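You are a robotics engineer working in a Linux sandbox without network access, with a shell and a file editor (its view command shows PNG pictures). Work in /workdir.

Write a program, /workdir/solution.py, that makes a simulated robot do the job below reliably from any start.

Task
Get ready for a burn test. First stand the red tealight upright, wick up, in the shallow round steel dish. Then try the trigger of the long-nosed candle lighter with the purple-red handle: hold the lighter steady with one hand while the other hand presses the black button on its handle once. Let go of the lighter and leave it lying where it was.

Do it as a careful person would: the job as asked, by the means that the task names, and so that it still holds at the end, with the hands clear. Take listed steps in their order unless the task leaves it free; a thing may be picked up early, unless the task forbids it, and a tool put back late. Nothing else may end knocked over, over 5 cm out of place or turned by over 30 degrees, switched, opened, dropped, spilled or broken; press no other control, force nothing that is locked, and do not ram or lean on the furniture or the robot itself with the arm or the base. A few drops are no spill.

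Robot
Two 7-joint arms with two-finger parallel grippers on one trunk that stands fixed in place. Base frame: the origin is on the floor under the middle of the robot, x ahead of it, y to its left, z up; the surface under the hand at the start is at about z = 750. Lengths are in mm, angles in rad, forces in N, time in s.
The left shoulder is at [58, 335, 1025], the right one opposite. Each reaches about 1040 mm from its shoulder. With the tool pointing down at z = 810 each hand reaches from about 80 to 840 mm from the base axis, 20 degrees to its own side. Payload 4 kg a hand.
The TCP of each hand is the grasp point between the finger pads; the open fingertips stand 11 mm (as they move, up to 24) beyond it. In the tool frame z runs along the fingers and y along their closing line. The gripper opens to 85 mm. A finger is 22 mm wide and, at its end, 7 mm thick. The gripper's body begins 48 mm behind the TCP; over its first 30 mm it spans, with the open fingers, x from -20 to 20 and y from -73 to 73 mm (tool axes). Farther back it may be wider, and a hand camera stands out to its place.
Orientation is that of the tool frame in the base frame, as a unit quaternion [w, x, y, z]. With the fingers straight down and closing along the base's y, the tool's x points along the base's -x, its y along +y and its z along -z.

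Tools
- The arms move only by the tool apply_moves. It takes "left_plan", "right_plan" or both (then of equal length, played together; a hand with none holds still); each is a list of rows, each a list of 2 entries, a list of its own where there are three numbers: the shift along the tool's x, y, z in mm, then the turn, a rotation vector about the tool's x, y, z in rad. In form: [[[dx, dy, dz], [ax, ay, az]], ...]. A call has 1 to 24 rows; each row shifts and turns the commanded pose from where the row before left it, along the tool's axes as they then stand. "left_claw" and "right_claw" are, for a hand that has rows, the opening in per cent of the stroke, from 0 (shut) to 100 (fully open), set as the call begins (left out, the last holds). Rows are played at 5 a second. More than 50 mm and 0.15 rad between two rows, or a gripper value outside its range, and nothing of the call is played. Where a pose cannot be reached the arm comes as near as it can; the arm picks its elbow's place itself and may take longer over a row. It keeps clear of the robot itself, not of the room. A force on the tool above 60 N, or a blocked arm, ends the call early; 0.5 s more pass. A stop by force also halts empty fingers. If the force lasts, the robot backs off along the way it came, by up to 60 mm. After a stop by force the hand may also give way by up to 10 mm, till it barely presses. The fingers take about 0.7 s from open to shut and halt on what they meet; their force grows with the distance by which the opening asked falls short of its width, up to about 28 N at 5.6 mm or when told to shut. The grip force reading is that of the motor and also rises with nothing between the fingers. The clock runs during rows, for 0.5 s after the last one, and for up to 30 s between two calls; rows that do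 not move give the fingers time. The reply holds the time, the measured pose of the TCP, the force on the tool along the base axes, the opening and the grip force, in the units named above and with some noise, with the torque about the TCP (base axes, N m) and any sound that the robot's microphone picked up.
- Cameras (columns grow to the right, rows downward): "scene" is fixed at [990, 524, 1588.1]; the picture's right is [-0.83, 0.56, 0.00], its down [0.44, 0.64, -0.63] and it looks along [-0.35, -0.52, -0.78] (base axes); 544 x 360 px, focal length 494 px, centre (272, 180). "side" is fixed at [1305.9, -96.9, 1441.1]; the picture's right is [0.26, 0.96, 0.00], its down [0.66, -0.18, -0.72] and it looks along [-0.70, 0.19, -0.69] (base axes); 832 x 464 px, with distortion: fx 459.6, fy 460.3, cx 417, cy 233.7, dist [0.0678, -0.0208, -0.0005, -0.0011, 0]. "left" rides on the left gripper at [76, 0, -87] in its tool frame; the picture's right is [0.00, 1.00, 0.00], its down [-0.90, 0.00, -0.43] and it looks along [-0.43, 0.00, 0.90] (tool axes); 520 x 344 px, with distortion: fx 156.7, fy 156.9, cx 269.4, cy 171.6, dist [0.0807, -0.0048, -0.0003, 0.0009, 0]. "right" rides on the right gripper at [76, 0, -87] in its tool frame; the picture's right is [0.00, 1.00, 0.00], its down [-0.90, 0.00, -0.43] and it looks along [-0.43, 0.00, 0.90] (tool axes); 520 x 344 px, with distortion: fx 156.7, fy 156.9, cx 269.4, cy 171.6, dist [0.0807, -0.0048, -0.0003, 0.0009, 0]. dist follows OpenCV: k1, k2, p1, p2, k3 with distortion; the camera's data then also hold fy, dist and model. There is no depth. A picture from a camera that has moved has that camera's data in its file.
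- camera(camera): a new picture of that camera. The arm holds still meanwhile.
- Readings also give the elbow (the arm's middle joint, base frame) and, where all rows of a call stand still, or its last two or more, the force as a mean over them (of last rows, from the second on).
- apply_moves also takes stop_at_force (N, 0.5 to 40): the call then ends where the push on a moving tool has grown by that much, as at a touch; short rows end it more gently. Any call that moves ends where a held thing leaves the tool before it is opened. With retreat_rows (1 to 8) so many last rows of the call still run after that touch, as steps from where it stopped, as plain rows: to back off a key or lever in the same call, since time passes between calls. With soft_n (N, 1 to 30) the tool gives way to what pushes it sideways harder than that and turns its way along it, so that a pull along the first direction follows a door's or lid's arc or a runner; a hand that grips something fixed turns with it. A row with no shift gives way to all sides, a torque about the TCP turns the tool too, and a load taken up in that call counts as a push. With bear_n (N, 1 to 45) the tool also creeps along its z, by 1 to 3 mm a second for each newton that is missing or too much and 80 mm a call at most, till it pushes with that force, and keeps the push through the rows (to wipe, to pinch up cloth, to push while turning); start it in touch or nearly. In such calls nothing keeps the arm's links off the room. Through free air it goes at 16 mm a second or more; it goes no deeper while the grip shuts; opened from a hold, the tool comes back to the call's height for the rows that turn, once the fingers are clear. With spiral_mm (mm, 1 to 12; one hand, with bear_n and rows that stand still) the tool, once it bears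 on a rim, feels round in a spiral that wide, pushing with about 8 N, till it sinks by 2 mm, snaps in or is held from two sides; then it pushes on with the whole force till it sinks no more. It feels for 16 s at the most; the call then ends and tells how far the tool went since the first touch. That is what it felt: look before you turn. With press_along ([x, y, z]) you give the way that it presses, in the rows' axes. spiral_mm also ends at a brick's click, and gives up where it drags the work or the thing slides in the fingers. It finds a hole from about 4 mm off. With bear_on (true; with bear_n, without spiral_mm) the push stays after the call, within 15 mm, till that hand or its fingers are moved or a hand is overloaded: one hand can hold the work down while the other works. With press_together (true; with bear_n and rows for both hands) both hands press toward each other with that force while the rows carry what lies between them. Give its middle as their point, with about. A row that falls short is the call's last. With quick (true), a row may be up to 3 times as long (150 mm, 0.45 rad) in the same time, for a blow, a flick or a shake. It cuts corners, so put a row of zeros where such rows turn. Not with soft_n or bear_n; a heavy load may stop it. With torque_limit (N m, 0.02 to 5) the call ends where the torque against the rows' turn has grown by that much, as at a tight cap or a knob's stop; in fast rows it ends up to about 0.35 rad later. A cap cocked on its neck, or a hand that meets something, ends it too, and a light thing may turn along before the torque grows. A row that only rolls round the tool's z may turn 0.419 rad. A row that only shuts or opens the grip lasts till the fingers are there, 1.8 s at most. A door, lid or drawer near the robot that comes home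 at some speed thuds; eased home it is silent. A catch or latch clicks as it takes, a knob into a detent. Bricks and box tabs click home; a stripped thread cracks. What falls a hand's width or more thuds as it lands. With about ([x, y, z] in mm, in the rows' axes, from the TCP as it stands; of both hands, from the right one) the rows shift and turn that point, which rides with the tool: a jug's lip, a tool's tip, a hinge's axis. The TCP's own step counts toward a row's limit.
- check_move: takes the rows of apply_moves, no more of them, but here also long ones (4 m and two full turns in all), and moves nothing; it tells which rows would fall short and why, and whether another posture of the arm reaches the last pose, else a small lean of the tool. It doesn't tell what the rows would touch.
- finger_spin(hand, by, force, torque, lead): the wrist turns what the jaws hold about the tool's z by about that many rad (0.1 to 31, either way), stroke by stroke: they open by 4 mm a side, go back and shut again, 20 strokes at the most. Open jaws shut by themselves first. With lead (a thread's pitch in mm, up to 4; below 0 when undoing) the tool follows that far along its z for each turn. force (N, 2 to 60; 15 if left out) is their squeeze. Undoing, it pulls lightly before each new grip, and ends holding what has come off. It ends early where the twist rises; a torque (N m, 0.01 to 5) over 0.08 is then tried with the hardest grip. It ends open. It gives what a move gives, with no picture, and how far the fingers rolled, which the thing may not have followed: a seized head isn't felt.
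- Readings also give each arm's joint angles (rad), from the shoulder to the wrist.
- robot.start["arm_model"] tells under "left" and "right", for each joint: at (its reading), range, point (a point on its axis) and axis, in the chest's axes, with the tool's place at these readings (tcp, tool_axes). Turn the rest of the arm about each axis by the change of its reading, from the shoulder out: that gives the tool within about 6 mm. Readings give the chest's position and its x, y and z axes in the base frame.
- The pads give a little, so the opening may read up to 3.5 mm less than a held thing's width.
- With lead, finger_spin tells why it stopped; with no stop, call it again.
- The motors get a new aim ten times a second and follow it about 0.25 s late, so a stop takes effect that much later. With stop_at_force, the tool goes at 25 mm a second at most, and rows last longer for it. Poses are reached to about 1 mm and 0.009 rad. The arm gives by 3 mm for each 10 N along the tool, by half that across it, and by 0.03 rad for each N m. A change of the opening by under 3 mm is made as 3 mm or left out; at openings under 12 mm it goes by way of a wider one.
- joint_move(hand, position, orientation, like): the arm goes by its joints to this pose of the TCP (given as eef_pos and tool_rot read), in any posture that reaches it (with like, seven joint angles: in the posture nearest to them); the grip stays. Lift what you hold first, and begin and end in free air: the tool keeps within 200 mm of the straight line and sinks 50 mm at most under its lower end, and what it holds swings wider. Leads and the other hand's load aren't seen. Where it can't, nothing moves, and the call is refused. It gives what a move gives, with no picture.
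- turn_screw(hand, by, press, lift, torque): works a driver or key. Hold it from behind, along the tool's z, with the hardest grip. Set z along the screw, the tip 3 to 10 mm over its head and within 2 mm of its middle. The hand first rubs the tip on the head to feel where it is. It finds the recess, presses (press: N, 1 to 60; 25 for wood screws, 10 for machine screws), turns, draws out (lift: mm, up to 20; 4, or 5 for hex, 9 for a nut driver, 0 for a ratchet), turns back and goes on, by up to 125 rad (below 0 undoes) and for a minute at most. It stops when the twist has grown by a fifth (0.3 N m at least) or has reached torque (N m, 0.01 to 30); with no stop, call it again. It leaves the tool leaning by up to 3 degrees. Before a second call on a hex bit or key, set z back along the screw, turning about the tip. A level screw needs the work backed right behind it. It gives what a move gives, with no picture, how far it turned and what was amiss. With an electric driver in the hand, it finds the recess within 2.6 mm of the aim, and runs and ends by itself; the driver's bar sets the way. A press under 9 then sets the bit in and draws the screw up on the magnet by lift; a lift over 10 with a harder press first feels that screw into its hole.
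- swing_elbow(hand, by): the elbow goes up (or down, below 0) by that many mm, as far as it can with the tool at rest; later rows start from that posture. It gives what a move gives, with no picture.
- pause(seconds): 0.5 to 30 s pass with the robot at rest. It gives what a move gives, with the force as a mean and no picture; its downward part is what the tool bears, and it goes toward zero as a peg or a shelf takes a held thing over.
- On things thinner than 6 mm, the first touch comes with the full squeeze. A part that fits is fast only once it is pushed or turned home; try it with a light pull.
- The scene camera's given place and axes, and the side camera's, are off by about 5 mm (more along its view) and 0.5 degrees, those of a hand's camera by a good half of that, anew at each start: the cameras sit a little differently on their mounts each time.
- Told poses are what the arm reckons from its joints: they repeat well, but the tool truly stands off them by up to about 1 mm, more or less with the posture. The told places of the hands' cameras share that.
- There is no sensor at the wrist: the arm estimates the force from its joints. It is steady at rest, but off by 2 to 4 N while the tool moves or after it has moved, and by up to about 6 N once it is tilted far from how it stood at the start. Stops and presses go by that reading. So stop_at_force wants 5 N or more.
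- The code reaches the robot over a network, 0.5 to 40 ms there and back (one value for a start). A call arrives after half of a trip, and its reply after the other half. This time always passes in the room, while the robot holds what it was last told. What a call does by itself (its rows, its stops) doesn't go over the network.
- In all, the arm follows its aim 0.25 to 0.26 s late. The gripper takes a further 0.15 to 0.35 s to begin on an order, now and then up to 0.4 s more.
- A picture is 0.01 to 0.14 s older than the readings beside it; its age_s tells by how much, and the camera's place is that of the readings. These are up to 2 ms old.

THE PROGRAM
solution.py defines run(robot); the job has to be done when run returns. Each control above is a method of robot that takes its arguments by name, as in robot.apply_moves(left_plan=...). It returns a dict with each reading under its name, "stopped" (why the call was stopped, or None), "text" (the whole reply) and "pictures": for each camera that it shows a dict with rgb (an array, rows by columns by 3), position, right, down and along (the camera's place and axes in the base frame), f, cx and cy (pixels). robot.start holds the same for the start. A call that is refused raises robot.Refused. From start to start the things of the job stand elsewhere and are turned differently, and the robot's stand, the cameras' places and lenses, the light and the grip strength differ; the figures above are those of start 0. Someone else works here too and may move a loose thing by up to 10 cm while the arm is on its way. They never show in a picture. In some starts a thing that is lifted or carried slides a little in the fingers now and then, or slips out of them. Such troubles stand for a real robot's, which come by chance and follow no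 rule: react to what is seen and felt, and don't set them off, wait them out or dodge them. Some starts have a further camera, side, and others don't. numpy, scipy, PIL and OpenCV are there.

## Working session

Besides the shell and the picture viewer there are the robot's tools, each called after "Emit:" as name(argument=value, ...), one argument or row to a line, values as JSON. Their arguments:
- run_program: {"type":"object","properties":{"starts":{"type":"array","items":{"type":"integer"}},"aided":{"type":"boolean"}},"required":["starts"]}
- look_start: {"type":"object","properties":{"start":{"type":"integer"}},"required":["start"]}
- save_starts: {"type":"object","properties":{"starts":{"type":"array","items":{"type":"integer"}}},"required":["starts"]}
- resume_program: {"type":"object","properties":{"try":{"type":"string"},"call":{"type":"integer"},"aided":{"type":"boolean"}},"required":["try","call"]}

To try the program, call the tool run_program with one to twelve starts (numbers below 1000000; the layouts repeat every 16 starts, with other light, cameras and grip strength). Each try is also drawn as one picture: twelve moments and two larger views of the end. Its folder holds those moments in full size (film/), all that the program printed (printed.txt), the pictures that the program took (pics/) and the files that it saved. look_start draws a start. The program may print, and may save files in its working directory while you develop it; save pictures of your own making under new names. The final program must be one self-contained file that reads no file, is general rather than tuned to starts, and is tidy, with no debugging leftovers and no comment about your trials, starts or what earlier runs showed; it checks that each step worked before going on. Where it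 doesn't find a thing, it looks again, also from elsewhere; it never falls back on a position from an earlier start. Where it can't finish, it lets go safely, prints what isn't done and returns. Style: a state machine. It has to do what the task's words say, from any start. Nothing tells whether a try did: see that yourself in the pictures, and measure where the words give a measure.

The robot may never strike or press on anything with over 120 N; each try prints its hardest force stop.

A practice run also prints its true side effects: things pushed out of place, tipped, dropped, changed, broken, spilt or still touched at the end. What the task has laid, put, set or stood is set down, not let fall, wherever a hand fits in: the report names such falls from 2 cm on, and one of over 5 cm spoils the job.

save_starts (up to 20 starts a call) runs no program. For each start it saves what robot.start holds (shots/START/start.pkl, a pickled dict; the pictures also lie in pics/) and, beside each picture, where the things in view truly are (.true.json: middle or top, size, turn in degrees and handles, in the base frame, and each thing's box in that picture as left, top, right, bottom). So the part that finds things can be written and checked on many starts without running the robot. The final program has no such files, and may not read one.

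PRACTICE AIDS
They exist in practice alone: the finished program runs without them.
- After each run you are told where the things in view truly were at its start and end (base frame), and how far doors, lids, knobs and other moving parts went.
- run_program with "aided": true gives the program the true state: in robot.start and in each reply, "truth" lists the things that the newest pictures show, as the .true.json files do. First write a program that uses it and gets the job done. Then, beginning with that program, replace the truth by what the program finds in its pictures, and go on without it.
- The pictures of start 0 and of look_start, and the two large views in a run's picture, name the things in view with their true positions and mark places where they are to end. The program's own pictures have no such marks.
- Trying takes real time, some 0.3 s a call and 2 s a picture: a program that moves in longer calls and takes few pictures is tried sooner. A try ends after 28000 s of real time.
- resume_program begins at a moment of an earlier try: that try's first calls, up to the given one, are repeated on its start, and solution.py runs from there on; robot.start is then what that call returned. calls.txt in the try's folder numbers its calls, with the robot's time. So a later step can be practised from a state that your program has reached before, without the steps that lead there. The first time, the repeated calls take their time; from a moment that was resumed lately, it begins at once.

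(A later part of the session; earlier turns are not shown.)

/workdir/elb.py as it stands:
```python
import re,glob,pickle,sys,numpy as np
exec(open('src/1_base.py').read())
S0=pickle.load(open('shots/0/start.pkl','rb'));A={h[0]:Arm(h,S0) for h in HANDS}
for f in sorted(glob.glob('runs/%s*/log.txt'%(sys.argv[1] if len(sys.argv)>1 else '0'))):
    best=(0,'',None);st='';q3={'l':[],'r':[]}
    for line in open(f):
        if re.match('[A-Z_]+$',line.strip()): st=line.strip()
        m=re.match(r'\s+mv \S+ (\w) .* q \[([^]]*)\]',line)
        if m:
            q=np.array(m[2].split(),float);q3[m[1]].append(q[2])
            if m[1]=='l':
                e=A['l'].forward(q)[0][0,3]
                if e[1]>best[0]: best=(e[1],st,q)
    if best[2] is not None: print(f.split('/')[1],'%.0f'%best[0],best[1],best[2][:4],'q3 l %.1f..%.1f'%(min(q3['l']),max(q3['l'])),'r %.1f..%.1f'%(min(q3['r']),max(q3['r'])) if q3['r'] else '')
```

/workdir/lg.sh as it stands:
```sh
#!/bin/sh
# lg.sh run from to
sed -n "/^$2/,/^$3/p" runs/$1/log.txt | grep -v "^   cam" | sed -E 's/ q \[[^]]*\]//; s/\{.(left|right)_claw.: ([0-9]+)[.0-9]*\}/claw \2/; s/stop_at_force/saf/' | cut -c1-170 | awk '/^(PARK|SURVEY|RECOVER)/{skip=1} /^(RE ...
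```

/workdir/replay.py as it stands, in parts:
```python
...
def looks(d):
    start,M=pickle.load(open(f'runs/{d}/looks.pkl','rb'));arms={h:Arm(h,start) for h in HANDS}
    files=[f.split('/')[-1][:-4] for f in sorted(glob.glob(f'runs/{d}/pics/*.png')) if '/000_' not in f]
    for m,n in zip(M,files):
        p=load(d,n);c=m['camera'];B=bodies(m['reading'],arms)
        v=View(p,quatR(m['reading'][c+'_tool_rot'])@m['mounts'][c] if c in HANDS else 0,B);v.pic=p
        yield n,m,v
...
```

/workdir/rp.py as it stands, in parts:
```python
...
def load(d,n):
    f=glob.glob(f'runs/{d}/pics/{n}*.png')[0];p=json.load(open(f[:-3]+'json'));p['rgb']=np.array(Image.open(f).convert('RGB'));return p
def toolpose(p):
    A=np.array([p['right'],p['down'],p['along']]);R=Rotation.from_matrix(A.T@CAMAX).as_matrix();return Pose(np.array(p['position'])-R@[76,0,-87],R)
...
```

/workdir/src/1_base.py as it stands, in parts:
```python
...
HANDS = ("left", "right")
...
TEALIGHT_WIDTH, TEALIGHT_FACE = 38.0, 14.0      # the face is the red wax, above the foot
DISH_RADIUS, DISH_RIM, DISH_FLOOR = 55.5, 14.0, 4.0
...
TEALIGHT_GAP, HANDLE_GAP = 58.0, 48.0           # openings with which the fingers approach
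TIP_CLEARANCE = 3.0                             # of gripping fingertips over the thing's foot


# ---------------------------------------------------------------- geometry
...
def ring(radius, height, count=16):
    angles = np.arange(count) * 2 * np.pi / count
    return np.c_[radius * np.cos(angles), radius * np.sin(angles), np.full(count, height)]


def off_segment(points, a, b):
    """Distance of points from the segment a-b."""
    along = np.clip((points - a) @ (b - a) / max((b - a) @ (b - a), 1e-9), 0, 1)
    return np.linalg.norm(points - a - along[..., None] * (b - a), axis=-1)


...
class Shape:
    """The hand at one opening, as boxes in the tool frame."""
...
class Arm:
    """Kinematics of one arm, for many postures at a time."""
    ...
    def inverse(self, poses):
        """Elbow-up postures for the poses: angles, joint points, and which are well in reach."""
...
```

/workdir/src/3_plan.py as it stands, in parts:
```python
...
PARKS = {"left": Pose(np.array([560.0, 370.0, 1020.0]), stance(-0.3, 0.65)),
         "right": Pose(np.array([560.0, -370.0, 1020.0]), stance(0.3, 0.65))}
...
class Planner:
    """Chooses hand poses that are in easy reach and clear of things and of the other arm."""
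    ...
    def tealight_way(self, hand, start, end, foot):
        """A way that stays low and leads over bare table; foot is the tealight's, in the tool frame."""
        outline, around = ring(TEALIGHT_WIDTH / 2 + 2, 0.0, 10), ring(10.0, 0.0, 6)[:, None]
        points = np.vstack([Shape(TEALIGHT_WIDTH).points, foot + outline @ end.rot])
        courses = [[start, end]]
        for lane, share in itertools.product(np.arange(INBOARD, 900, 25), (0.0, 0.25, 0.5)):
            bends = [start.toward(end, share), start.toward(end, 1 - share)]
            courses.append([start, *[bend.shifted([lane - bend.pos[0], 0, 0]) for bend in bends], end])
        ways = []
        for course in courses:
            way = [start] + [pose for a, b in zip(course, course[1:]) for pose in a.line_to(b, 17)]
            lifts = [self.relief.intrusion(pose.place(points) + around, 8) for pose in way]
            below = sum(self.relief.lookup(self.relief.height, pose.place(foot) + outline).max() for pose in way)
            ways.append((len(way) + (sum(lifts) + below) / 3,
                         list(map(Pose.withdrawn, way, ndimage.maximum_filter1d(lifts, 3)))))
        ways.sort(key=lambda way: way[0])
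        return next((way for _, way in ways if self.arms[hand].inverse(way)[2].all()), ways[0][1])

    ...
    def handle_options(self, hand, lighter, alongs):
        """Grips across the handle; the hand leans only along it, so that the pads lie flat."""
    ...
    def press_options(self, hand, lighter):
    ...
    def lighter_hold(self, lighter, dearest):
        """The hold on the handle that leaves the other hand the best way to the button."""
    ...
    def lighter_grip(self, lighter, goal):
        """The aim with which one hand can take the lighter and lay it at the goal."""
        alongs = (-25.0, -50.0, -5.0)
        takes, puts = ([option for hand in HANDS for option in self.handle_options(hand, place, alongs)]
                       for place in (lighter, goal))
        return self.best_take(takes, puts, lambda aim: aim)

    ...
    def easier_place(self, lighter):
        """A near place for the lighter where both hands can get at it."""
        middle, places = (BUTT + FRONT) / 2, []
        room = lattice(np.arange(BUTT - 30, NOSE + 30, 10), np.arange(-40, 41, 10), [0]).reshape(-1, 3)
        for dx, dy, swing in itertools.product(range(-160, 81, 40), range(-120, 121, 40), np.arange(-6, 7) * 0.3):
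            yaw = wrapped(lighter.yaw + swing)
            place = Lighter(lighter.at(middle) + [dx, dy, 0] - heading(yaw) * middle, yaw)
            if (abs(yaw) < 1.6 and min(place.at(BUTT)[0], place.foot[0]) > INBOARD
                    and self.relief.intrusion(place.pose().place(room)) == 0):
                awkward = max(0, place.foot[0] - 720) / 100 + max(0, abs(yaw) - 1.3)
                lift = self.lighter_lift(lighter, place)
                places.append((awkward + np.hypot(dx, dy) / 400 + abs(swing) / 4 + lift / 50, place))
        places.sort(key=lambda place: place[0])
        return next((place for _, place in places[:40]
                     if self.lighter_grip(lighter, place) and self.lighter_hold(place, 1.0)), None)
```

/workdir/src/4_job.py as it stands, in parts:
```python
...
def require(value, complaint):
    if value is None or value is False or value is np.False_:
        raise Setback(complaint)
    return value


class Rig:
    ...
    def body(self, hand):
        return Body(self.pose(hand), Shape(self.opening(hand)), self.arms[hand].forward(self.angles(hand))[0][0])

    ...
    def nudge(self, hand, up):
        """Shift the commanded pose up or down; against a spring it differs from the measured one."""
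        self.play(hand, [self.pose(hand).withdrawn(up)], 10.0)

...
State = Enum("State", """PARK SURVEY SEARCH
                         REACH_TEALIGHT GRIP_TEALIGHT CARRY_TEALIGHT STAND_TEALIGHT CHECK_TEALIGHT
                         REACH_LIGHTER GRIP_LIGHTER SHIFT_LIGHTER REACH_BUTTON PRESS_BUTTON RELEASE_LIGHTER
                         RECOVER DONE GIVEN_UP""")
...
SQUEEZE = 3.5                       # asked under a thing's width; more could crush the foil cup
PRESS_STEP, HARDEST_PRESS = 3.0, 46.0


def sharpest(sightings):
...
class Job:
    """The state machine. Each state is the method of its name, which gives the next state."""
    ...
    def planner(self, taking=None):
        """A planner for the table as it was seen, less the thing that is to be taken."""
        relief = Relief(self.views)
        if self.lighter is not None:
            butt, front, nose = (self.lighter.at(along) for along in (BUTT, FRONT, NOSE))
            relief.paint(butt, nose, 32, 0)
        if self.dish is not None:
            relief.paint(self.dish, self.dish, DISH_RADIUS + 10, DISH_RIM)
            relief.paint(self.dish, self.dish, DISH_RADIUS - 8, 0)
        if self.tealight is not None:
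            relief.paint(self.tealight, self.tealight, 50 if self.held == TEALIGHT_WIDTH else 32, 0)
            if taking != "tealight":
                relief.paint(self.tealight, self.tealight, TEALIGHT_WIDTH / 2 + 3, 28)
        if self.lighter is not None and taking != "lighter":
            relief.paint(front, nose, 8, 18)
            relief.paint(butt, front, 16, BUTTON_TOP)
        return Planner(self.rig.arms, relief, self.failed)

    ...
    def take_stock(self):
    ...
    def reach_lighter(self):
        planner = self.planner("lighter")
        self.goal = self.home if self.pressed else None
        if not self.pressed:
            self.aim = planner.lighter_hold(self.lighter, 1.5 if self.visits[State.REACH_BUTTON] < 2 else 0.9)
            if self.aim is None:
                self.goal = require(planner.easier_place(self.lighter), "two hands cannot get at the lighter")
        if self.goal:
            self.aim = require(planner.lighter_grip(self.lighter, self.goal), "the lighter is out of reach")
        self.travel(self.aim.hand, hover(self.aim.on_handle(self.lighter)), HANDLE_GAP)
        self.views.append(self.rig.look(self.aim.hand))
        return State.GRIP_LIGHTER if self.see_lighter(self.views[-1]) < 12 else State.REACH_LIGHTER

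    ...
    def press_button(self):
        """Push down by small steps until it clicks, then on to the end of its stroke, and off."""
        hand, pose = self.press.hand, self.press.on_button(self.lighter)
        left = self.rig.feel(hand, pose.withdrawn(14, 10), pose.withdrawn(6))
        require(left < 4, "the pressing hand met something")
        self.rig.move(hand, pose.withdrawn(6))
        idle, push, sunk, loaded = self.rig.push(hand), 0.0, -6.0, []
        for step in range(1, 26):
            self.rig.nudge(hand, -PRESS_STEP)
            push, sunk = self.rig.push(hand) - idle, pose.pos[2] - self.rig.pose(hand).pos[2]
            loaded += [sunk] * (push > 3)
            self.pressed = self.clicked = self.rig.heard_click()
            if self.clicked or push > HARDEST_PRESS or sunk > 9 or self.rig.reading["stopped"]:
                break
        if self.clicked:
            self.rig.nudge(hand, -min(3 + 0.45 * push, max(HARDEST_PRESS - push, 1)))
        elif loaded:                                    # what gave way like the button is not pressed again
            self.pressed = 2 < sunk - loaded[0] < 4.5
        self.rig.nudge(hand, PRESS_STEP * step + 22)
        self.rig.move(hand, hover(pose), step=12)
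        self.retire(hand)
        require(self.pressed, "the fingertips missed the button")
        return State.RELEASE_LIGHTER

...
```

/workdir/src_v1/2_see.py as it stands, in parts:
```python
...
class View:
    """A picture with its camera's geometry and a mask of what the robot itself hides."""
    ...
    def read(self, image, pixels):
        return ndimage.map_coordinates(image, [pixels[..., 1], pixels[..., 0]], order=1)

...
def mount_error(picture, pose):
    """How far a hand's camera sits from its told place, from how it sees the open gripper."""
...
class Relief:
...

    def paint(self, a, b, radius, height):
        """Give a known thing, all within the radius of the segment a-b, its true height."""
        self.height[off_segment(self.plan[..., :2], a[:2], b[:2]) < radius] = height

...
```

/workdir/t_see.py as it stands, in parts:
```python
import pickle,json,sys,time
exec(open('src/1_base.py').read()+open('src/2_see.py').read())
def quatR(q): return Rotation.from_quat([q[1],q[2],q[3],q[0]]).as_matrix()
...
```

View /workdir/v/a.png

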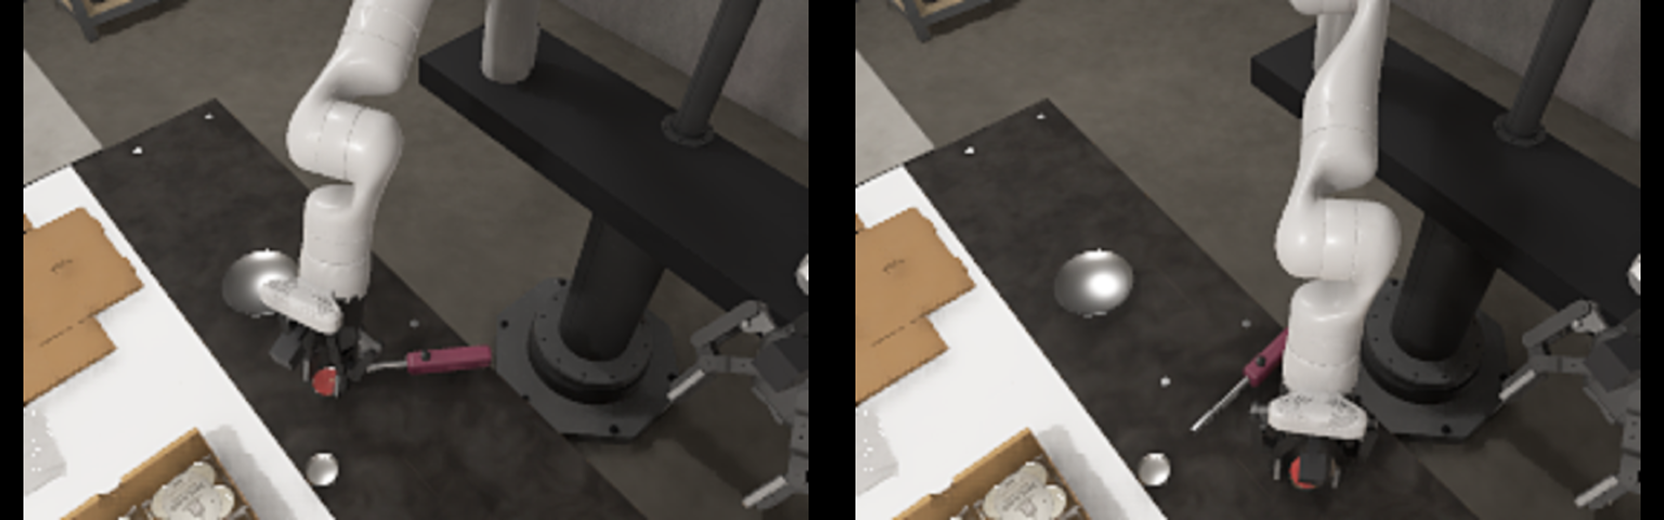

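```bash
cd /workdir && cat > prs.py <<'EOF'
import re,glob,sys,numpy as np
for f in sorted(glob.glob('runs/%s*/log.txt'%sys.argv[1])):
    t=open(f).read()
    for blk in re.findall(r'\nPRESS_BUTTON\n(.*?)\n  (?:=>|!!)',t,re.S):
        R=[]
        for l in blk.split('\n'):
            m=re.match(r'\s+mv \S+ (\w) (\d+) \{.*?\} \[([^]]*)\] F \[([^]]*)\](.*)',l)
            if m: R.append((m[1],np.array(m[3].split(','),float),np.array(m[4].split(','),float),m[5]))
        k=[i for i,r in enumerate(R) if 'click' in r[3]]
        if not k: print(f.split('/')[1],'no click');continue
        k=k[0];F=R[k][2]-R[1][2];err=3*(k-1)-(R[1][1][2]-R[k][1][2]);fol=min(3+.45*F[2],max(46-F[2],1));G=R[k+1][2]-R[1][2]
        sh=np.array([58,335 if R[0][0]=='l' else -335])
        b=lambda r:(re.findall(r"btn', ([\d.]+)",r[3]) or ['-'])[0]
        print(f.split('/')[1].ljust(14),R[0][0],'reach %.0f'%np.hypot(*(R[k][1][:2]-sh)),'click %.0f N btn %s lag %.0f (%.2f N/mm) side %.0f'%(F[2],b(R[k]),err,F[2]/err,np.hypot(*F[:2])),'| then lag %.0f %.0f N btn %s'%(err+fol-1,G[2],b(R[k+1])),'BLOCKED' if 'blocked' in R[k+1][3] else '')
EOF
python3 prs.py 0 | tail -42
cat > t_2002.py <<'EOF'
exec(open('rp.py').read()+open('src/3_plan.py').read()+open('src/4_job.py').read())
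d=sys.argv[1];names=sys.argv[2:]
s=pickle.load(open('runs/026_start2002/looks.pkl','rb'))[0];arms={h:Arm(h,s) for h in HANDS}
B=[arms[h].body(arms[h].inverse([PARKS[h]])[0][0],Shape(60)) for h in HANDS]
V=[]
for n in names:
    p=load(d,n);c=n.split('_')[1];sh=0
    if c in HANDS: p0=load(d,'000_'+c);sh=toolpose(p).rot@mount_error(p0,toolpose(p0))[0]
    V.append(View(p,sh,B))
j=Job.__new__(Job);j.views=V;j.failed=[];j.held=None;j.lighter=None;j.stood=True;j.pressed=False;j.home=None
j.rig=type('R',(),{})();j.rig.arms=arms
print(j.take_stock(),j.tealight,j.dish,j.lighter.foot,np.degrees(j.lighter.yaw))
P=j.planner('lighter')
Image.fromarray(cv2.resize(np.uint8(P.relief.height*3),None,fx=4,fy=4,interpolation=0)).save('v/a.png')
for dear in (1.5,2.5,5): print(dear,P.lighter_hold(j.lighter,dear))
for h in HANDS: print(h,[(round(o.cost,2),np.array(o.aim[1:])) for o in P.handle_options(h,j.lighter,(-68.,-52.))[:30:4]],len(P.press_options(h,j.lighter)))
print(P.easier_place(j.lighter))
EOF
ls runs/025_start2002/pics | grep png | sed -n 10,20p | tr '\n' ' '
```

```text
005_start0     l reach 559 click 14 N btn 2.5 lag 13 (1.12 N/mm) side 2 | then lag 21 17 N btn 3.0 
005_start8     r reach 682 click 16 N btn 1.9 lag 17 (0.98 N/mm) side 6 | then lag 26 19 N btn 2.5 
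006_start1     l reach 897 click 14 N btn 1.9 lag 23 (0.63 N/mm) side 6 | then lag 31 16 N btn 2.2 
006_start13    r reach 790 click 15 N btn 1.9 lag 18 (0.87 N/mm) side 7 | then lag 27 17 N btn 2.3 
006_start3     l reach 689 click 20 N btn 2.1 lag 20 (0.99 N/mm) side 7 | then lag 31 22 N btn 2.4 
006_start8     r reach 702 click 16 N btn 1.9 lag 17 (0.93 N/mm) side 4 | then lag 27 19 N btn 2.6 
007_start11    r reach 732 click 14 N btn 1.9 lag 10 (1.37 N/mm) side 4 | then lag 19 24 N btn 3.0 
007_start12    l reach 674 click 18 N btn 2.3 lag 15 (1.21 N/mm) side 6 | then lag 25 32 N btn 3.0 
007_start4     l reach 781 click 18 N btn 2.3 lag 14 (1.28 N/mm) side 8 | then lag 25 29 N btn 3.0 
007_start9     r reach 793 click 18 N btn 2.0 lag 18 (0.98 N/mm) side 8 | then lag 29 28 N btn 3.0 
011_start11    r reach 733 click 16 N btn 2.0 lag 13 (1.21 N/mm) side 6 | then lag 22 26 N btn 3.0 
011_start2     r reach 675 click 20 N btn 2.3 lag 15 (1.36 N/mm) side 7 | then lag 26 35 N btn 3.0 
011_start5     l reach 737 click 13 N btn 2.0 lag 12 (1.03 N/mm) side 7 | then lag 20 21 N btn 3.0 
011_start6     l reach 670 click 18 N btn 2.0 lag 14 (1.30 N/mm) side 5 | then lag 24 33 N btn 3.0 
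011_start7     l reach 830 click 22 N btn 1.9 lag 22 (0.99 N/mm) side 8 | then lag 34 33 N btn 3.0 
012_start10    r reach 729 click 19 N btn 1.9 lag 16 (1.17 N/mm) side 7 | then lag 27 31 N btn 3.0 
012_start14    l reach 539 click 15 N btn 2.0 lag 10 (1.63 N/mm) side 4 | then lag 18 31 N btn 3.0 
012_start15    r reach 648 click 14 N btn 2.2 lag 10 (1.40 N/mm) side 3 | then lag 19 25 N btn 3.0 
012_start20    l reach 785 click 17 N btn 1.8 lag 16 (1.06 N/mm) side 7 | then lag 25 26 N btn 3.0 
015_start21    l reach 737 click 19 N btn 1.9 lag 15 (1.28 N/mm) side 5 | then lag 26 33 N btn 3.0 
015_start26    r reach 730 click 12 N btn 1.9 lag 10 (1.15 N/mm) side 4 | then lag 17 20 N btn 3.0 
015_start31    l reach 843 click 19 N btn 1.8 lag 22 (0.88 N/mm) side 9 | then lag 33 29 N btn 3.0 
015_start35    l reach 687 click 20 N btn 1.9 lag 15 (1.34 N/mm) side 7 | then lag 26 33 N btn 3.0 
016_start23    l reach 829 click 17 N btn 2.2 lag 17 (0.96 N/mm) side 7 | then lag 27 25 N btn 3.0 
016_start28    l reach 670 click 12 N btn 2.0 lag 10 (1.24 N/mm) side 4 | then lag 18 22 N btn 3.0 
017_start42    r reach 731 click 17 N btn 2.0 lag 13 (1.28 N/mm) side 4 | then lag 23 28 N btn 3.0 
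017_start47    r reach 648 click 13 N btn 1.9 lag 10 (1.33 N/mm) side 3 | then lag 18 24 N btn 3.0 
018_start24    r reach 683 click 14 N btn 1.8 lag 9 (1.60 N/mm) side 2 | then lag 17 24 N btn 3.0 
018_start30    l reach 525 click 19 N btn 1.9 lag 11 (1.69 N/mm) side 6 | then lag 22 39 N btn 3.0 
018_start44    l reach 676 click 23 N btn 2.1 lag 18 (1.29 N/mm) side 7 | then lag 30 40 N btn 3.0 
018_start58 no click
018_start58    r reach 732 click 22 N btn 2.1 lag 18 (1.22 N/mm) side 9 | then lag 30 38 N btn 3.0 
020_start1001  r reach 792 click 13 N btn 2.2 lag 13 (1.05 N/mm) side 6 | then lag 21 23 N btn 3.0 
020_start1003  r reach 733 click 18 N btn 2.2 lag 16 (1.17 N/mm) side 7 | then lag 26 30 N btn 3.0 
024_start1001  r reach 792 click 12 N btn 2.1 lag 13 (0.95 N/mm) side 4 | then lag 21 20 N btn 3.0 
024_start1003  r reach 732 click 19 N btn 2.1 lag 15 (1.23 N/mm) side 6 | then lag 25 31 N btn 3.0 
024_start236   l reach 673 click 16 N btn 1.9 lag 12 (1.29 N/mm) side 5 | then lag 21 27 N btn 3.0 
024_start26    r reach 730 click 11 N btn 1.9 lag 10 (1.20 N/mm) side 4 | then lag 17 19 N btn 3.0 
026_start2001  l reach 898 click 22 N btn 1.9 lag 25 (0.88 N/mm) side 8 | then lag 36 31 N btn - BLOCKED
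026_start2002  l reach 605 click 20 N btn 2.1 lag 13 (1.61 N/mm) side 8 | then lag 24 37 N btn 3.0 
018_right.png 024_right.png 030_right.png 034_scene.png 035_right.png 036_left.png 037_side.png 038_scene.png 039_right.png 040_left.png 041_side.png 
```

```bash
cd /workdir && python3 t_2002.py 025_start2002 034_scene 035_right 036_left 037_side; cat t_map.py | head -30
```

```text
State.REACH_LIGHTER [ 690.91 -183.35  750.  ] [ 689. -185.  754.] [597.8   68.91 750.  ] 6.878666962289513
1.5 None
2.5 Aim(hand='right', azimuth=0.0, lean=np.float64(0.48), roll=3.141592653589793, along=-68.0)
5 Aim(hand='right', azimuth=0.0, lean=np.float64(0.48), roll=3.141592653589793, along=-68.0)
left [(np.float64(1.48), array([  0.  ,   0.48,   0.  , -68.  ])), (np.float64(1.66), array([  0. ,   0.6,   0. , -68. ])), (np.float64(1.72), array([  0.  ,   0.48,   3.14, -68.  ])), (np.float64(1.77), array([  0.,   0.,   0., -68.])), (np.float64(1.78), array([  3.14,   0.12,   0.  , -52.  ])), (np.float64(1.82), array([  3.14,   0.36,   0.  , -68.  ])), (np.float64(1.85), array([  0.  ,   0.24,   0.  , -52.  ])), (np.float64(1.91), array([  3.14,   0.24,   3.14, -68.  ]))] 239
right [(np.float64(1.48), array([  0.  ,   0.48,   0.  , -68.  ])), (np.float64(1.67), array([  0.  ,   0.12,   0.  , -68.  ])), (np.float64(1.73), array([  0.  ,   0.12,   3.14, -68.  ])), (np.float64(1.78), array([  3.14,   0.12,   0.  , -52.  ])), (np.float64(1.83), array([  3.14,   0.12,   3.14, -68.  ])), (np.float64(1.88), array([  0.  ,   0.36,   0.  , -52.  ])), (np.float64(1.97), array([  0.  ,   0.24,   3.14, -52.  ])), (np.float64(2.16), array([  0.  ,   0.48,   3.14, -52.  ]))] 175
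None
src=open('t_plan.py').read()
exec(src.split("for i in map")[0])
s=pickle.load(open(f'shots/0/start.pkl','rb'));arms={h:Arm(h,s) for h in HANDS}
P=Planner(arms,Relief([]))
for x in map(int,sys.argv[1:]):
  for y in (0,100,200):
    o=f'{x} {y:3d}:';t=time.time()
    for yaw in range(-180,180,30):
        L=Lighter(np.array([x,y,750.]),np.radians(yaw));h=P.lighter_hold(L,1.5)
        if h: p=P.button_press(OTHER[h.aim.hand],L,h.body);o+=' %s%4.1f/%.1f'%(h.aim.hand[0],h.aim.lean*np.cos(h.aim.azimuth),p.lean)
        else: o+='     -    '
    print(o,'%.0fs'%(time.time()-t),flush=True)
```

View /workdir/v/a.png

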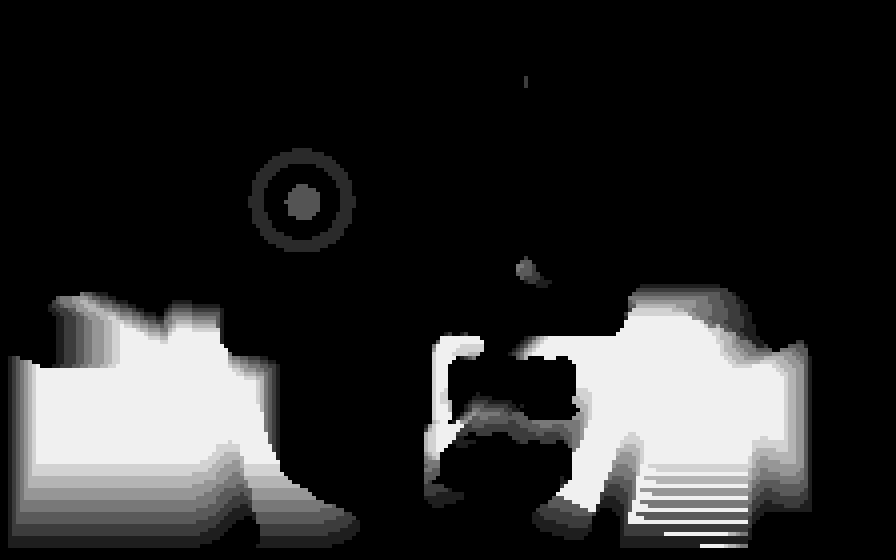

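```bash
cd /workdir && python3 - <<'EOF'
def sub(path, old, new):
    s = open(path).read()
    assert s.count(old) == 1, (path, old, s.count(old))
    open(path, "w").write(s.replace(old, new))

sub("src/2_see.py",
'''    def paint(self, a, b, radius, height):
''',
'''    def erase(self, a, b, radius):
        """Take out a known thing's trace around the segment a-b, and the scraps just outside it."""
        off = off_segment(self.plan[..., :2], a[:2], b[:2])
        self.height[off < radius] = 0
        patches, _ = ndimage.label(self.height)
        self.height *= np.isin(patches, patches[off > radius + 14])

    def paint(self, a, b, radius, height):
''')
sub("src/4_job.py", "relief.paint(butt, nose, 32, 0)", "relief.erase(butt, nose, 32)")
sub("src/4_job.py",
'''        if self.dish is not None:
            relief.paint(self.dish, self.dish, DISH_RADIUS + 10, DISH_RIM)
            relief.paint(self.dish, self.dish, DISH_RADIUS - 8, 0)
        if self.tealight is not None:
            relief.paint(self.tealight, self.tealight, 50 if self.held == TEALIGHT_WIDTH else 32, 0)
            if taking != "tealight":
                relief.paint(self.tealight, self.tealight, TEALIGHT_WIDTH / 2 + 3, 28)
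''',
'''        if self.tealight is not None:
            relief.erase(self.tealight, self.tealight, 50 if self.held == TEALIGHT_WIDTH else 32)
        if self.dish is not None:
            relief.paint(self.dish, self.dish, DISH_RADIUS + 10, DISH_RIM)
            relief.paint(self.dish, self.dish, DISH_RADIUS - 8, 0)
        if self.tealight is not None and taking != "tealight":
            relief.paint(self.tealight, self.tealight, TEALIGHT_WIDTH / 2 + 3, 28)
''')
sub("src/1_base.py",
'''TIP_CLEARANCE = 3.0                             # of gripping fingertips over the thing's foot
''',
'''TIP_CLEARANCE = 3.0                             # of gripping fingertips over the thing's foot
SLIDE = 10.0                                    # a carried tealight may sink this far in the fingers
''')
sub("src/3_plan.py", "ring(TEALIGHT_WIDTH / 2 + 2, 0.0, 10)", "ring(TEALIGHT_WIDTH / 2 + 2, -SLIDE, 10)")
sub("src/3_plan.py", "range(-160, 81, 40), range(-120, 121, 40)", "range(-160, 161, 40), range(-120, 121, 40)")
sub("src/4_job.py",
'''        self.goal = self.home if self.pressed else None
        if not self.pressed:
            self.aim = planner.lighter_hold(self.lighter, 1.5 if self.visits[State.REACH_BUTTON] < 2 else 0.9)
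            if self.aim is None:
                self.goal = require(planner.easier_place(self.lighter), "two hands cannot get at the lighter")
        if self.goal:
            self.aim = require(planner.lighter_grip(self.lighter, self.goal), "the lighter is out of reach")
''',
'''        if self.pressed:
            self.aim, self.goal = None, self.home
        else:                                           # without a good hold here, it is first laid elsewhere
            self.aim = planner.lighter_hold(self.lighter, 1.5 if self.visits[State.REACH_BUTTON] < 2 else 0.9)
            self.goal = None if self.aim else planner.easier_place(self.lighter)
        if self.goal:
            self.aim = require(planner.lighter_grip(self.lighter, self.goal), "the lighter is out of reach")
        elif self.aim is None:
            self.aim = require(planner.lighter_hold(self.lighter, np.inf), "two hands cannot get at the lighter")
''')
sub("src/4_job.py", "PRESS_STEP, HARDEST_PRESS = 3.0, 46.0\n", "PRESS_STEP, HARDEST_PRESS = 3.0, 46.0\nMOST_LAG = 32.0                     # an arm that stays farther behind its aim counts as blocked\n")
sub("src/4_job.py",
'''            self.rig.nudge(hand, -min(3 + 0.45 * push, max(HARDEST_PRESS - push, 1)))
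''',
'''            lag = PRESS_STEP * step - 6 - sunk
            self.rig.nudge(hand, -max(min(3 + 0.45 * push, HARDEST_PRESS - push, MOST_LAG - lag), 1))
''')
EOF
./build.sh debug && python3 t_2002.py 025_start2002 034_scene 035_right 036_left 037_side | cut -c1-200; sed -n '/def planner/,/return Planner/p' src/4_job.py
```

```text
1296 solution.py
State.REACH_LIGHTER [ 690.91 -183.35  750.  ] [ 689. -185.  754.] [597.8   68.91 750.  ] 6.878666962289513
1.5 Aim(hand='left', azimuth=0.0, lean=np.float64(0.6), roll=0.0, along=-68.0)
2.5 Aim(hand='left', azimuth=0.0, lean=np.float64(0.6), roll=0.0, along=-68.0)
5 Aim(hand='left', azimuth=0.0, lean=np.float64(0.6), roll=0.0, along=-68.0)
left [(np.float64(0.0), array([  0.,   0.,   0., -68.])), (np.float64(0.02), array([  0.  ,   0.24,   0.  , -68.  ])), (np.float64(0.05), array([  0.,   0.,   0., -52.])), (np.float64(0.07), array([  
right [(np.float64(0.0), array([  0.,   0.,   0., -68.])), (np.float64(0.02), array([  0.  ,   0.24,   0.  , -68.  ])), (np.float64(0.06), array([  0.  ,   0.12,   0.  , -52.  ])), (np.float64(0.08), 
Lighter(foot=array([701.64,  37.85, 750.  ]), yaw=np.float64(-1.0799446133598911))
    def planner(self, taking=None):
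        """A planner for the table as it was seen, less the thing that is to be taken."""
        relief = Relief(self.views)
        if self.lighter is not None:
            butt, front, nose = (self.lighter.at(along) for along in (BUTT, FRONT, NOSE))
            relief.erase(butt, nose, 32)
        if self.tealight is not None:
            relief.erase(self.tealight, self.tealight, 50 if self.held == TEALIGHT_WIDTH else 32)
        if self.dish is not None:
            relief.paint(self.dish, self.dish, DISH_RADIUS + 10, DISH_RIM)
            relief.paint(self.dish, self.dish, DISH_RADIUS - 8, 0)
        if self.tealight is not None and taking != "tealight":
            relief.paint(self.tealight, self.tealight, TEALIGHT_WIDTH / 2 + 3, 28)
        if self.lighter is not None and taking != "lighter":
            relief.paint(front, nose, 8, 18)
            relief.paint(butt, front, 16, BUTTON_TOP)
        return Planner(self.rig.arms, relief, self.failed)
```

```bash
cd /workdir && cat case.sh cases.py | head -70; grep -h "^CASES\|^_C" runs/015_start21/solution.py runs/016_start18/solution.py runs/017_start34/solution.py | cut -c1-250
```

```text
#!/bin/sh
cd /workdir; cat src/*.py debug.py cases.py > solution.py; echo "CASES=$1" >> solution.py; python3 -m py_compile solution.py

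# ---- practice only: forced troubles, chosen by layout
def _once(name, fn, before=True, when=lambda j: True):
    f=getattr(Job,name); done=[]
    def g(j):
        if before and not done and when(j): done.append(1); fn(j)
        r=f(j)
        if not before and not done and when(j): done.append(1); fn(j)
        return r
    setattr(Job,name,g)
def _drop_at(place):
    def fn(j):
        h=j.aim.hand; foot=place(j); aim=j.planner('tealight').set_down(j.aim,np.r_[foot[:2],750]) or j.aim
        put=aim.on_tealight(np.r_[foot[:2],775]); p=j.rig.pose(h)
        j.rig.move(h,*j.planner('tealight').tealight_way(h,p.withdrawn(put.pos[2]-p.pos[2]),put,put.local(np.r_[foot[:2],775])),step=18)
        j.rig.grip(h,46); j.rig.grip(h,34.5); j.rig.look(h); print('dropped',_T['tealight']); raise Setback('forced drop')
    _once('carry_tealight',fn)
def rim(r): _drop_at(lambda j: np.array(_T['burn dish']['top'])+r*unit((j.tealight-j.dish)*[1,1,0]))
def onlighter(along,aside): _drop_at(lambda j: j.lighter.at(along)+aside*heading(j.lighter.yaw+np.pi/2))
def dishoff(dx,dy):
    def fn(j): j.goal=j.dish=j.dish+[dx,dy,0]
    _once('carry_tealight',fn)
def lighteroff(dx,dy,dyaw,state='reach_lighter'):
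    def fn(j): j.lighter=Lighter(j.lighter.foot+[dx,dy,0],j.lighter.yaw+dyaw)
    _once(state,fn)
def lighterslip(which):
    n=[0]; f=Job.shift_lighter
    def g(j):
        n[0]+=1
        if n[0]==which:
            h=j.aim.hand; mid=j.lighter.pose().toward(j.goal.pose(),0.5); mid=Lighter(mid.pos,bearing(mid.rot[:,0]))
            j.rig.move(h,j.aim.on_handle(j.lighter).withdrawn(8),j.aim.on_handle(mid).withdrawn(8),step=12)
            j.rig.grip(h,32); j.rig.grip(h,30); raise Setback('forced lighter slip')
        return f(j)
    Job.shift_lighter=g
def missbutton(along,aside):
    def fn(j): j.lighter=j.lighter._replace(foot=j.lighter.at(along)+aside*heading(j.lighter.yaw+np.pi/2))
    _once('press_button',fn)
def noside():
    i=Rig.__init__
    def g(s,r): i(s,r); s.cameras=[c for c in s.cameras if c!='side']
    Rig.__init__=g
def blind():
    noside(); f=Job.survey
    def g(j):
        if j.visits[State.SURVEY]==1: print('blind'); return State.SEARCH
        return f(j)
    Job.survey=g
def noscene():
    i=Rig.__init__
    def g(s,r): i(s,r); s.cameras=list(HANDS)
    Rig.__init__=g
_LAY={0: [642.0, 292.0], 1: [907.0, 73.0], 2: [647.0, 206.0], 3: [683.0, 66.0], 4: [863.0, 156.0], 5: [716.0, 107.0], 6: [804.0, 248.0], 7: [769.0, 314.0], 8: [610.0, 149.0], 9: [865.0, 247.0], 10: [666.0, 241.0], 11: [812.0, 187.0], 12: [561.0, 101.0], 13: [873.0, 190.0], 14: [824.0, 26.0], 15: [668.0, 77.0]}
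_run=run
def run(robot):
    t=[t for t in robot.start['truth'] if t['name']=='tealight'][0]['centre']
    k=min(_LAY,key=lambda k:distance(_LAY[k],t)); print('layout',k,CASES.get(k)); exec(CASES.get(k,''))
    _run(robot)
CASES={5:'rim(50)',10:'rim(60)',15:'rim(55)',3:'rim(42)'}
CASES={5:'onlighter(-40,16)',2:'onlighter(70,8)',12:'dishoff(60,-70);lighteroff(40,70,0.5)',7:'blind();dishoff(-50,80)'}
CASES={5:'onlighter(75,6)',2:'onlighter(70,8)',10:'rim(46)',15:'rim(64)'}
```

```bash
cd /workdir && python3 - <<'EOF'
s=open('cases.py').read()
s=s.replace("_LAY={",'''def dearonly():
    f=Planner.lighter_hold; Planner.easier_place=lambda *a: None
    Planner.lighter_hold=lambda p,l,d: f(p,l,d) if d>9 else None
def mustshift():
    f=Planner.lighter_hold; n=[]
    def g(p,l,d):
        n.append(1); return f(p,l,d) if len(n)>1 else None
    Planner.lighter_hold=g
_LAY={''',1)
open('cases.py','w').write(s)
EOF
./case.sh "{5:'rim(50)',10:'rim(60);dearonly()',2:'mustshift()'}"
```

```text
(no output)
```

Emit:
run_program(
  starts=[2001,2002,21,42],
  aided=true,
)

```text
start 2001: the program ran to its end; ended at 136 s after 74 calls; force stops 0; side effects: none; picture: runs/027_start2001/film.png
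truly, at the start (base frame, mm): tealight middle [907.0, 73.0, 757.0], turned 83.0 degrees; burn dish top [895.0, -170.0, 754.0], turned -171.0 degrees; candle lighter middle [689.0, -290.0, 763.0], turned 104.0 degrees; lighter button middle [693.0, -306.0, 779.0], slid to -0.0 (shut 0.0, open 3.0)
truly, at the end (base frame, mm): tealight middle [894.0, -169.0, 761.0], turned 55.0 degrees; burn dish top [895.0, -170.0, 754.0], turned -171.0 degrees; candle lighter middle [691.0, -290.0, 763.0], turned 103.0 degrees; lighter button middle [694.0, -306.0, 779.0], slid to -0.0 (shut 0.0, open 3.0)
truly, parts that move: lighter button slides from 0 (shut) to 3 (open) mm: -0 at the start, -0 to 2.7 on the way, -0 at the end; second blank locking flap turns from 90 (shut) to 0 (open) degrees: -0 at the start, -0 to -0 on the way, -0 at the end; top blank locking flap turns from 90 (shut) to 0 (open) degrees: -0 at the start, -0 to -0 on the way, -0 at the end; third blank locking flap turns from 90 (shut) to 0 (open) degrees: -0 at the start, -0 to -0 on the way, -0 at the end; bottom blank locking flap turns from 90 (shut) to 0 (open) degrees: -0 at the start, -0 to -0 on the way, -0 at the end; top blank rim fold turns from 90 (shut) to 0 (open) degrees: -0 at the start, -0 to -0 on the way, -0 at the end; bottom blank left front corner flap turns from 90 (shut) to 0 (open) degrees: 0 at the start, 0 to 0 on the way, 0 at the end; third blank left front corner flap turns from 90 (shut) to 0 (open) degrees: 0 at the start, 0 to 0 on the way, 0 at the end
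layout 1 None
Done.

start 2002: the program ran to its end; ended at 169 s after 100 calls; force stops 0; side effects: none; picture: runs/027_start2002/film.png
truly, at the start (base frame, mm): tealight middle [647.0, 206.0, 757.0], turned 167.0 degrees; burn dish top [689.0, -185.0, 754.0], turned 90.0 degrees; candle lighter middle [615.0, 71.0, 763.0], turned 7.0 degrees; lighter button middle [598.0, 69.0, 779.0], slid to -0.0 (shut 0.0, open 3.0); steel test dish middle [689.0, -185.0, 757.0], turned 90.0 degrees; spent tealight cup middle [780.0, 90.0, 757.0], turned -90.0 degrees; open box left side flap middle [837.0, 297.0, 755.0], turned to 7.0 degrees (shut 90.0, open 0.0); open box left corner flap middle [868.0, 181.0, 786.0], turned to 2.0 degrees (shut 90.0, open 0.0)
truly, at the end (base frame, mm): tealight middle [690.0, -185.0, 761.0], turned 123.0 degrees; burn dish top [689.0, -185.0, 754.0], turned 90.0 degrees; candle lighter middle [617.0, 72.0, 763.0], turned 6.0 degrees; lighter button middle [601.0, 71.0, 779.0], slid to -0.0 (shut 0.0, open 3.0); steel test dish middle [689.0, -185.0, 757.0], turned 90.0 degrees; open box left side flap middle [837.0, 297.0, 755.0], turned to 7.0 degrees (shut 90.0, open 0.0); second blank locking flap middle [853.0, -391.0, 753.0], turned to -0.0 degrees (shut 90.0, open 0.0); third blank locking flap middle [855.0, -395.0, 755.0], turned to -0.0 degrees (shut 90.0, open 0.0); top blank locking flap middle [857.0, -393.0, 757.0], turned to -0.0 degrees (shut 90.0, open 0.0); bottom blank locking flap middle [851.0, -395.0, 751.0], turned to -0.0 degrees (shut 90.0, open 0.0); top blank rim fold middle [893.0, -393.0, 757.0], turned to -0.0 degrees (shut 90.0, open 0.0); open box left corner flap middle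 [868.0, 181.0, 786.0], turned to 2.0 degrees (shut 90.0, open 0.0); spent tealight cup middle [780.0, 90.0, 757.0], turned -90.0 degrees
truly, parts that move: lighter button slides from 0 (shut) to 3 (open) mm: -0 at the start, -0 to 3 on the way, -0 at the end; open box left side flap turns from 90 (shut) to 0 (open) degrees: 7 at the start, 7 to 7 on the way, 7 at the end; open box left corner flap turns from 90 (shut) to 0 (open) degrees: 2 at the start, 2 to 2 on the way, 2 at the end; second blank locking flap turns from 90 (shut) to 0 (open) degrees: -0 at the start, -0 to -0 on the way, -0 at the end; bottom blank locking flap turns from 90 (shut) to 0 (open) degrees: -0 at the start, -0 to -0 on the way, -0 at the end; top blank locking flap turns from 90 (shut) to 0 (open) degrees: -0 at the start, -0 to -0 on the way, -0 at the end; third blank locking flap turns from 90 (shut) to 0 (open) degrees: -0 at the start, -0 to -0 on the way, -0 at the end; top blank rim fold turns from 90 (shut) to 0 (open) degrees: -0 at the start, -0 to -0 on the way, -0 at the end
layout 2 mustshift()
Done.

start 21: the program ran to its end; ended at 174 s after 102 calls; force stops 0; side effects: none; picture: runs/027_start21/film.png
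truly, at the start (base frame, mm): tealight middle [716.0, 107.0, 757.0], turned 106.0 degrees; burn dish top [751.0, -197.0, 754.0], turned -12.0 degrees; candle lighter middle [719.0, -28.0, 763.0], turned -34.0 degrees; lighter button middle [705.0, -18.0, 779.0], slid to -0.0 (shut 0.0, open 3.0); spent tealight cup middle [797.0, 80.0, 757.0], turned -90.0 degrees
truly, at the end (base frame, mm): tealight middle [757.0, -196.0, 761.0], turned 69.0 degrees; burn dish top [751.0, -197.0, 754.0], turned -12.0 degrees; candle lighter middle [718.0, -28.0, 763.0], turned -35.0 degrees; lighter button middle [705.0, -19.0, 779.0], slid to -0.0 (shut 0.0, open 3.0); steel test dish middle [751.0, -197.0, 757.0], turned -12.0 degrees; open box left side flap middle [887.0, 397.0, 755.0], turned to 7.0 degrees (shut 90.0, open 0.0); open box left corner flap middle [918.0, 281.0, 786.0], turned to 2.0 degrees (shut 90.0, open 0.0); bottom blank locking flap middle [901.0, -295.0, 751.0], turned to -0.0 degrees (shut 90.0, open 0.0); third blank locking flap middle [905.0, -295.0, 755.0], turned to -0.0 degrees (shut 90.0, open 0.0); second blank locking flap middle [903.0, -291.0, 753.0], turned to -0.0 degrees (shut 90.0, open 0.0); top blank locking flap middle [907.0, -293.0, 757.0], turned to -0.0 degrees (shut 90.0, open 0.0)
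truly, parts that move: lighter button slides from 0 (shut) to 3 (open) mm: -0 at the start, -0 to 3 on the way, -0 at the end; open box left side flap turns from 90 (shut) to 0 (open) degrees: 7 at the start, 7 to 7 on the way, 7 at the end; open box left corner flap turns from 90 (shut) to 0 (open) degrees: 2 at the start, 2 to 2 on the way, 2 at the end; bottom blank locking flap turns from 90 (shut) to 0 (open) degrees: -0 at the start, -0 to -0 on the way, -0 at the end; third blank locking flap turns from 90 (shut) to 0 (open) degrees: -0 at the start, -0 to -0 on the way, -0 at the end; second blank locking flap turns from 90 (shut) to 0 (open) degrees: -0 at the start, -0 to -0 on the way, -0 at the end; top blank locking flap turns from 90 (shut) to 0 (open) degrees: -0 at the start, -0 to -0 on the way, -0 at the end; bottom blank left front corner flap turns from 90 (shut) to 0 (open) degrees: 0 at the start, 0 to 0 on the way, 0 at the end
layout 5 rim(50)
GRIP_TEALIGHT: the tealight is not between the fingers
dropped {'name': 'tealight', 'centre': [746.0, -147.0, 772.0], 'size': [38.0, 38.0, 15.0], 'yaw': 77.0, 'tilt': 0, 'foot_top_z': [764.0, 779.0]}
CARRY_TEALIGHT: forced drop
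Done.

start 42: the program ran to its end; ended at 191 s after 106 calls; force stops 0; side effects: none; picture: runs/027_start42/film.png
truly, at the start (base frame, mm): tealight middle [666.0, 241.0, 757.0], turned 99.0 degrees; burn dish top [804.0, -79.0, 754.0], turned 171.0 degrees; candle lighter middle [663.0, 81.0, 763.0], turned -41.0 degrees; lighter button middle [651.0, 92.0, 779.0], slid to -0.0 (shut 0.0, open 3.0)
truly, at the end (base frame, mm): tealight middle [806.0, -81.0, 761.0], turned 102.0 degrees; burn dish top [804.0, -79.0, 754.0], turned 171.0 degrees; candle lighter middle [663.0, 81.0, 763.0], turned -41.0 degrees; lighter button middle [651.0, 92.0, 779.0], slid to -0.0 (shut 0.0, open 3.0); open box left side flap middle [887.0, 346.0, 755.0], turned to 7.0 degrees (shut 90.0, open 0.0); bottom blank locking flap middle [901.0, -345.0, 751.0], turned to -0.0 degrees (shut 90.0, open 0.0); second blank locking flap middle [903.0, -341.0, 753.0], turned to -0.0 degrees (shut 90.0, open 0.0); third blank locking flap middle [905.0, -345.0, 755.0], turned to -0.0 degrees (shut 90.0, open 0.0); top blank locking flap middle [907.0, -343.0, 757.0], turned to -0.0 degrees (shut 90.0, open 0.0); open box left corner flap middle [918.0, 230.0, 786.0], turned to 2.0 degrees (shut 90.0, open 0.0)
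truly, parts that move: lighter button slides from 0 (shut) to 3 (open) mm: -0 at the start, -0 to 3 on the way, -0 at the end; open box left side flap turns from 90 (shut) to 0 (open) degrees: 7 at the start, 7 to 7 on the way, 7 at the end; open box left corner flap turns from 90 (shut) to 0 (open) degrees: 2 at the start, 2 to 2 on the way, 2 at the end; bottom blank locking flap turns from 90 (shut) to 0 (open) degrees: -0 at the start, -0 to -0 on the way, -0 at the end; second blank locking flap turns from 90 (shut) to 0 (open) degrees: -0 at the start, -0 to -0 on the way, -0 at the end; third blank locking flap turns from 90 (shut) to 0 (open) degrees: -0 at the start, -0 to -0 on the way, -0 at the end; top blank locking flap turns from 90 (shut) to 0 (open) degrees: -0 at the start, -0 to -0 on the way, -0 at the end; bottom blank left front corner flap turns from 90 (shut) to 0 (open) degrees: 0 at the start, 0 to 0 on the way, 0 at the end
layout 10 rim(60);dearonly()
CARRY_TEALIGHT: the right hand was stopped: stopped in row 6 (right hand): the held thing left the tool; the commanded pose is now the measured one
CARRY_TEALIGHT: the left hand was stopped: stopped in row 5 (left hand): the held thing left the tool; the commanded pose is now the measured one
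Done.
```

```bash
cd /workdir && grep -v "^   \(cam\|mv\)" runs/027_start21/log.txt | cut -c1-200 | sed -n 3,18p; ./lg.sh 027_start2002 CARRY CHECK | head -12; python3 elb.py 027; ls runs/025_start2000/pics | grep png | sed -n 9,12p;  ls runs/019_start1000/pics | grep png | sed -n 9,12p
```

```text
SURVEY
  => REACH_TEALIGHT 0.6s  T[-2.68  2.71] D[ 1. -3.] L[ 1.39 -3.78] -0.3   
REACH_TEALIGHT
  => GRIP_TEALIGHT 1.2s  T[ 1.44 -0.82] D[ 1. -3.] L[ 1.39 -3.78] -0.3 ('right', array([0.6, 0.3, 0. , 0. ]))  
GRIP_TEALIGHT
  !!  Setback('the tealight is not between the fingers')  T[ 1.31 -0.42] D[ 1. -3.] L[ 1.39 -3.78] -0.3
RECOVER
PARK
  => SURVEY 1.2s  T[ 1.31 -0.42] D[ 1. -3.] L[ 1.39 -3.78] -0.3   
  => SURVEY 1.2s  T[ 1.31 -0.42] D[ 1. -3.] L[ 1.39 -3.78] -0.3   
SURVEY
  => REACH_TEALIGHT 0.6s  T[-1.73  2.41] D[ 1. -3.] L[ 1.01 -3.92] -0.9   
REACH_TEALIGHT
  => GRIP_TEALIGHT 1.1s  T[ 1.95 -0.65] D[ 1. -3.] L[ 1.01 -3.92] -0.9 ('right', array([0.67, 0.5 , 0.  , 0.  ]))  
GRIP_TEALIGHT
  => CARRY_TEALIGHT 0.1s  T[0.32 0.71] D[ 1. -3.] L[ 1.01 -3.92] -0.9   
CARRY_TEALIGHT
   mv 33.2 r 16 {} [684.7, 26.2, 801.8] F [0.2, 0.9, 0.9] op 36.4   
   mv 37.0 r 16 {} [686.0, -184.5, 801.5] F [-1.15, 0.01, 0.25] op 36.4   
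  => STAND_TEALIGHT 0.4s  T[-40.77 390.85] D[0. 0.] L[-1.79 -0.47] -0.4 ('right', array([-0.02,  0.3 ,  0.  ,  0.  ]))  
STAND_TEALIGHT
   mv 38.3 r 4 {} [686.3, -185.0, 793.3] F [-1.02, -0.1, 0.14] op 36.4   
   mv 39.9 r 11 {'saf': 6} [686.6, -184.8, 790.8] F [-0.9, -0.1, 1.8] op 36.4 stopped in row 5 (right hand): the force on the tool changed by as much as was asked; the co
   mv 41.2 r 1 claw 63 [686.6, -184.9, 790.8] F [-0.74, -0.01, 1.25] op 54.0   
   mv 43.7 r 10 {} [668.4, -184.7, 878.1] F [-0.63, 0.44, -0.04] op 54.0   
  => CHECK_TEALIGHT 0.1s  T[-1.  0.] D[0. 0.] L[-1.79 -0.47] -0.4   
CHECK_TEALIGHT
027_start2001 378 PARK [-0.33  0.32  0.17  1.71] q3 l -0.2..0.4 r -0.2..0.7
027_start2002 393 PARK [-0.42  0.35 -0.59  1.72] q3 l -0.6..0.1 r -0.6..0.0
027_start21 376 PARK [-0.3   0.34 -0.45  1.69] q3 l -0.5..-0.2 r -0.5..-0.1
027_start42 376 PARK [-0.38  0.27 -0.23  1.94] q3 l -0.4..-0.0 r -0.5..-0.1
017_right.png
019_right.png
026_scene.png
027_right.png
016_left.png
019_left.png
024_scene.png
025_right.png
```

```bash
cd /workdir && python3 - <<'EOF'
import pickle,glob,numpy as np,cv2
from PIL import Image
s,M=pickle.load(open('runs/027_start21/looks.pkl','rb'))
for m in M[3:12]: print(m['state'],m['camera'],m['truth']['tealight']['centre'])
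F=sorted(glob.glob('runs/027_start21/pics/*_right.png'))
ims=[]
for f in ['runs/025_start2000/pics/017_right.png','runs/025_start2000/pics/019_right.png','runs/025_start2000/pics/027_right.png','runs/019_start1000/pics/016_left.png','runs/019_start1000/pics/019_left.png','runs/019_start1000/pics/025_right.png']:
    im=np.array(Image.open(f).convert('RGB'));cv2.putText(im,f[9:],(5,15),0,0.5,(255,255,0),1);ims.append(im)
Image.fromarray(np.vstack([np.hstack(ims[:3]),np.hstack(ims[3:])])).save('v/a.png')
EOF
```

```text
survey side [716.0, 107.0, 757.0]
reach_tealight right [716.0, 107.0, 757.0]
grip_tealight right [728.0, 189.0, 757.0]
survey scene [728.0, 189.0, 757.0]
survey right [728.0, 189.0, 757.0]
survey left [728.0, 189.0, 757.0]
survey side [728.0, 189.0, 757.0]
reach_tealight right [728.0, 189.0, 757.0]
grip_tealight right [728.0, 189.0, 757.0]
```

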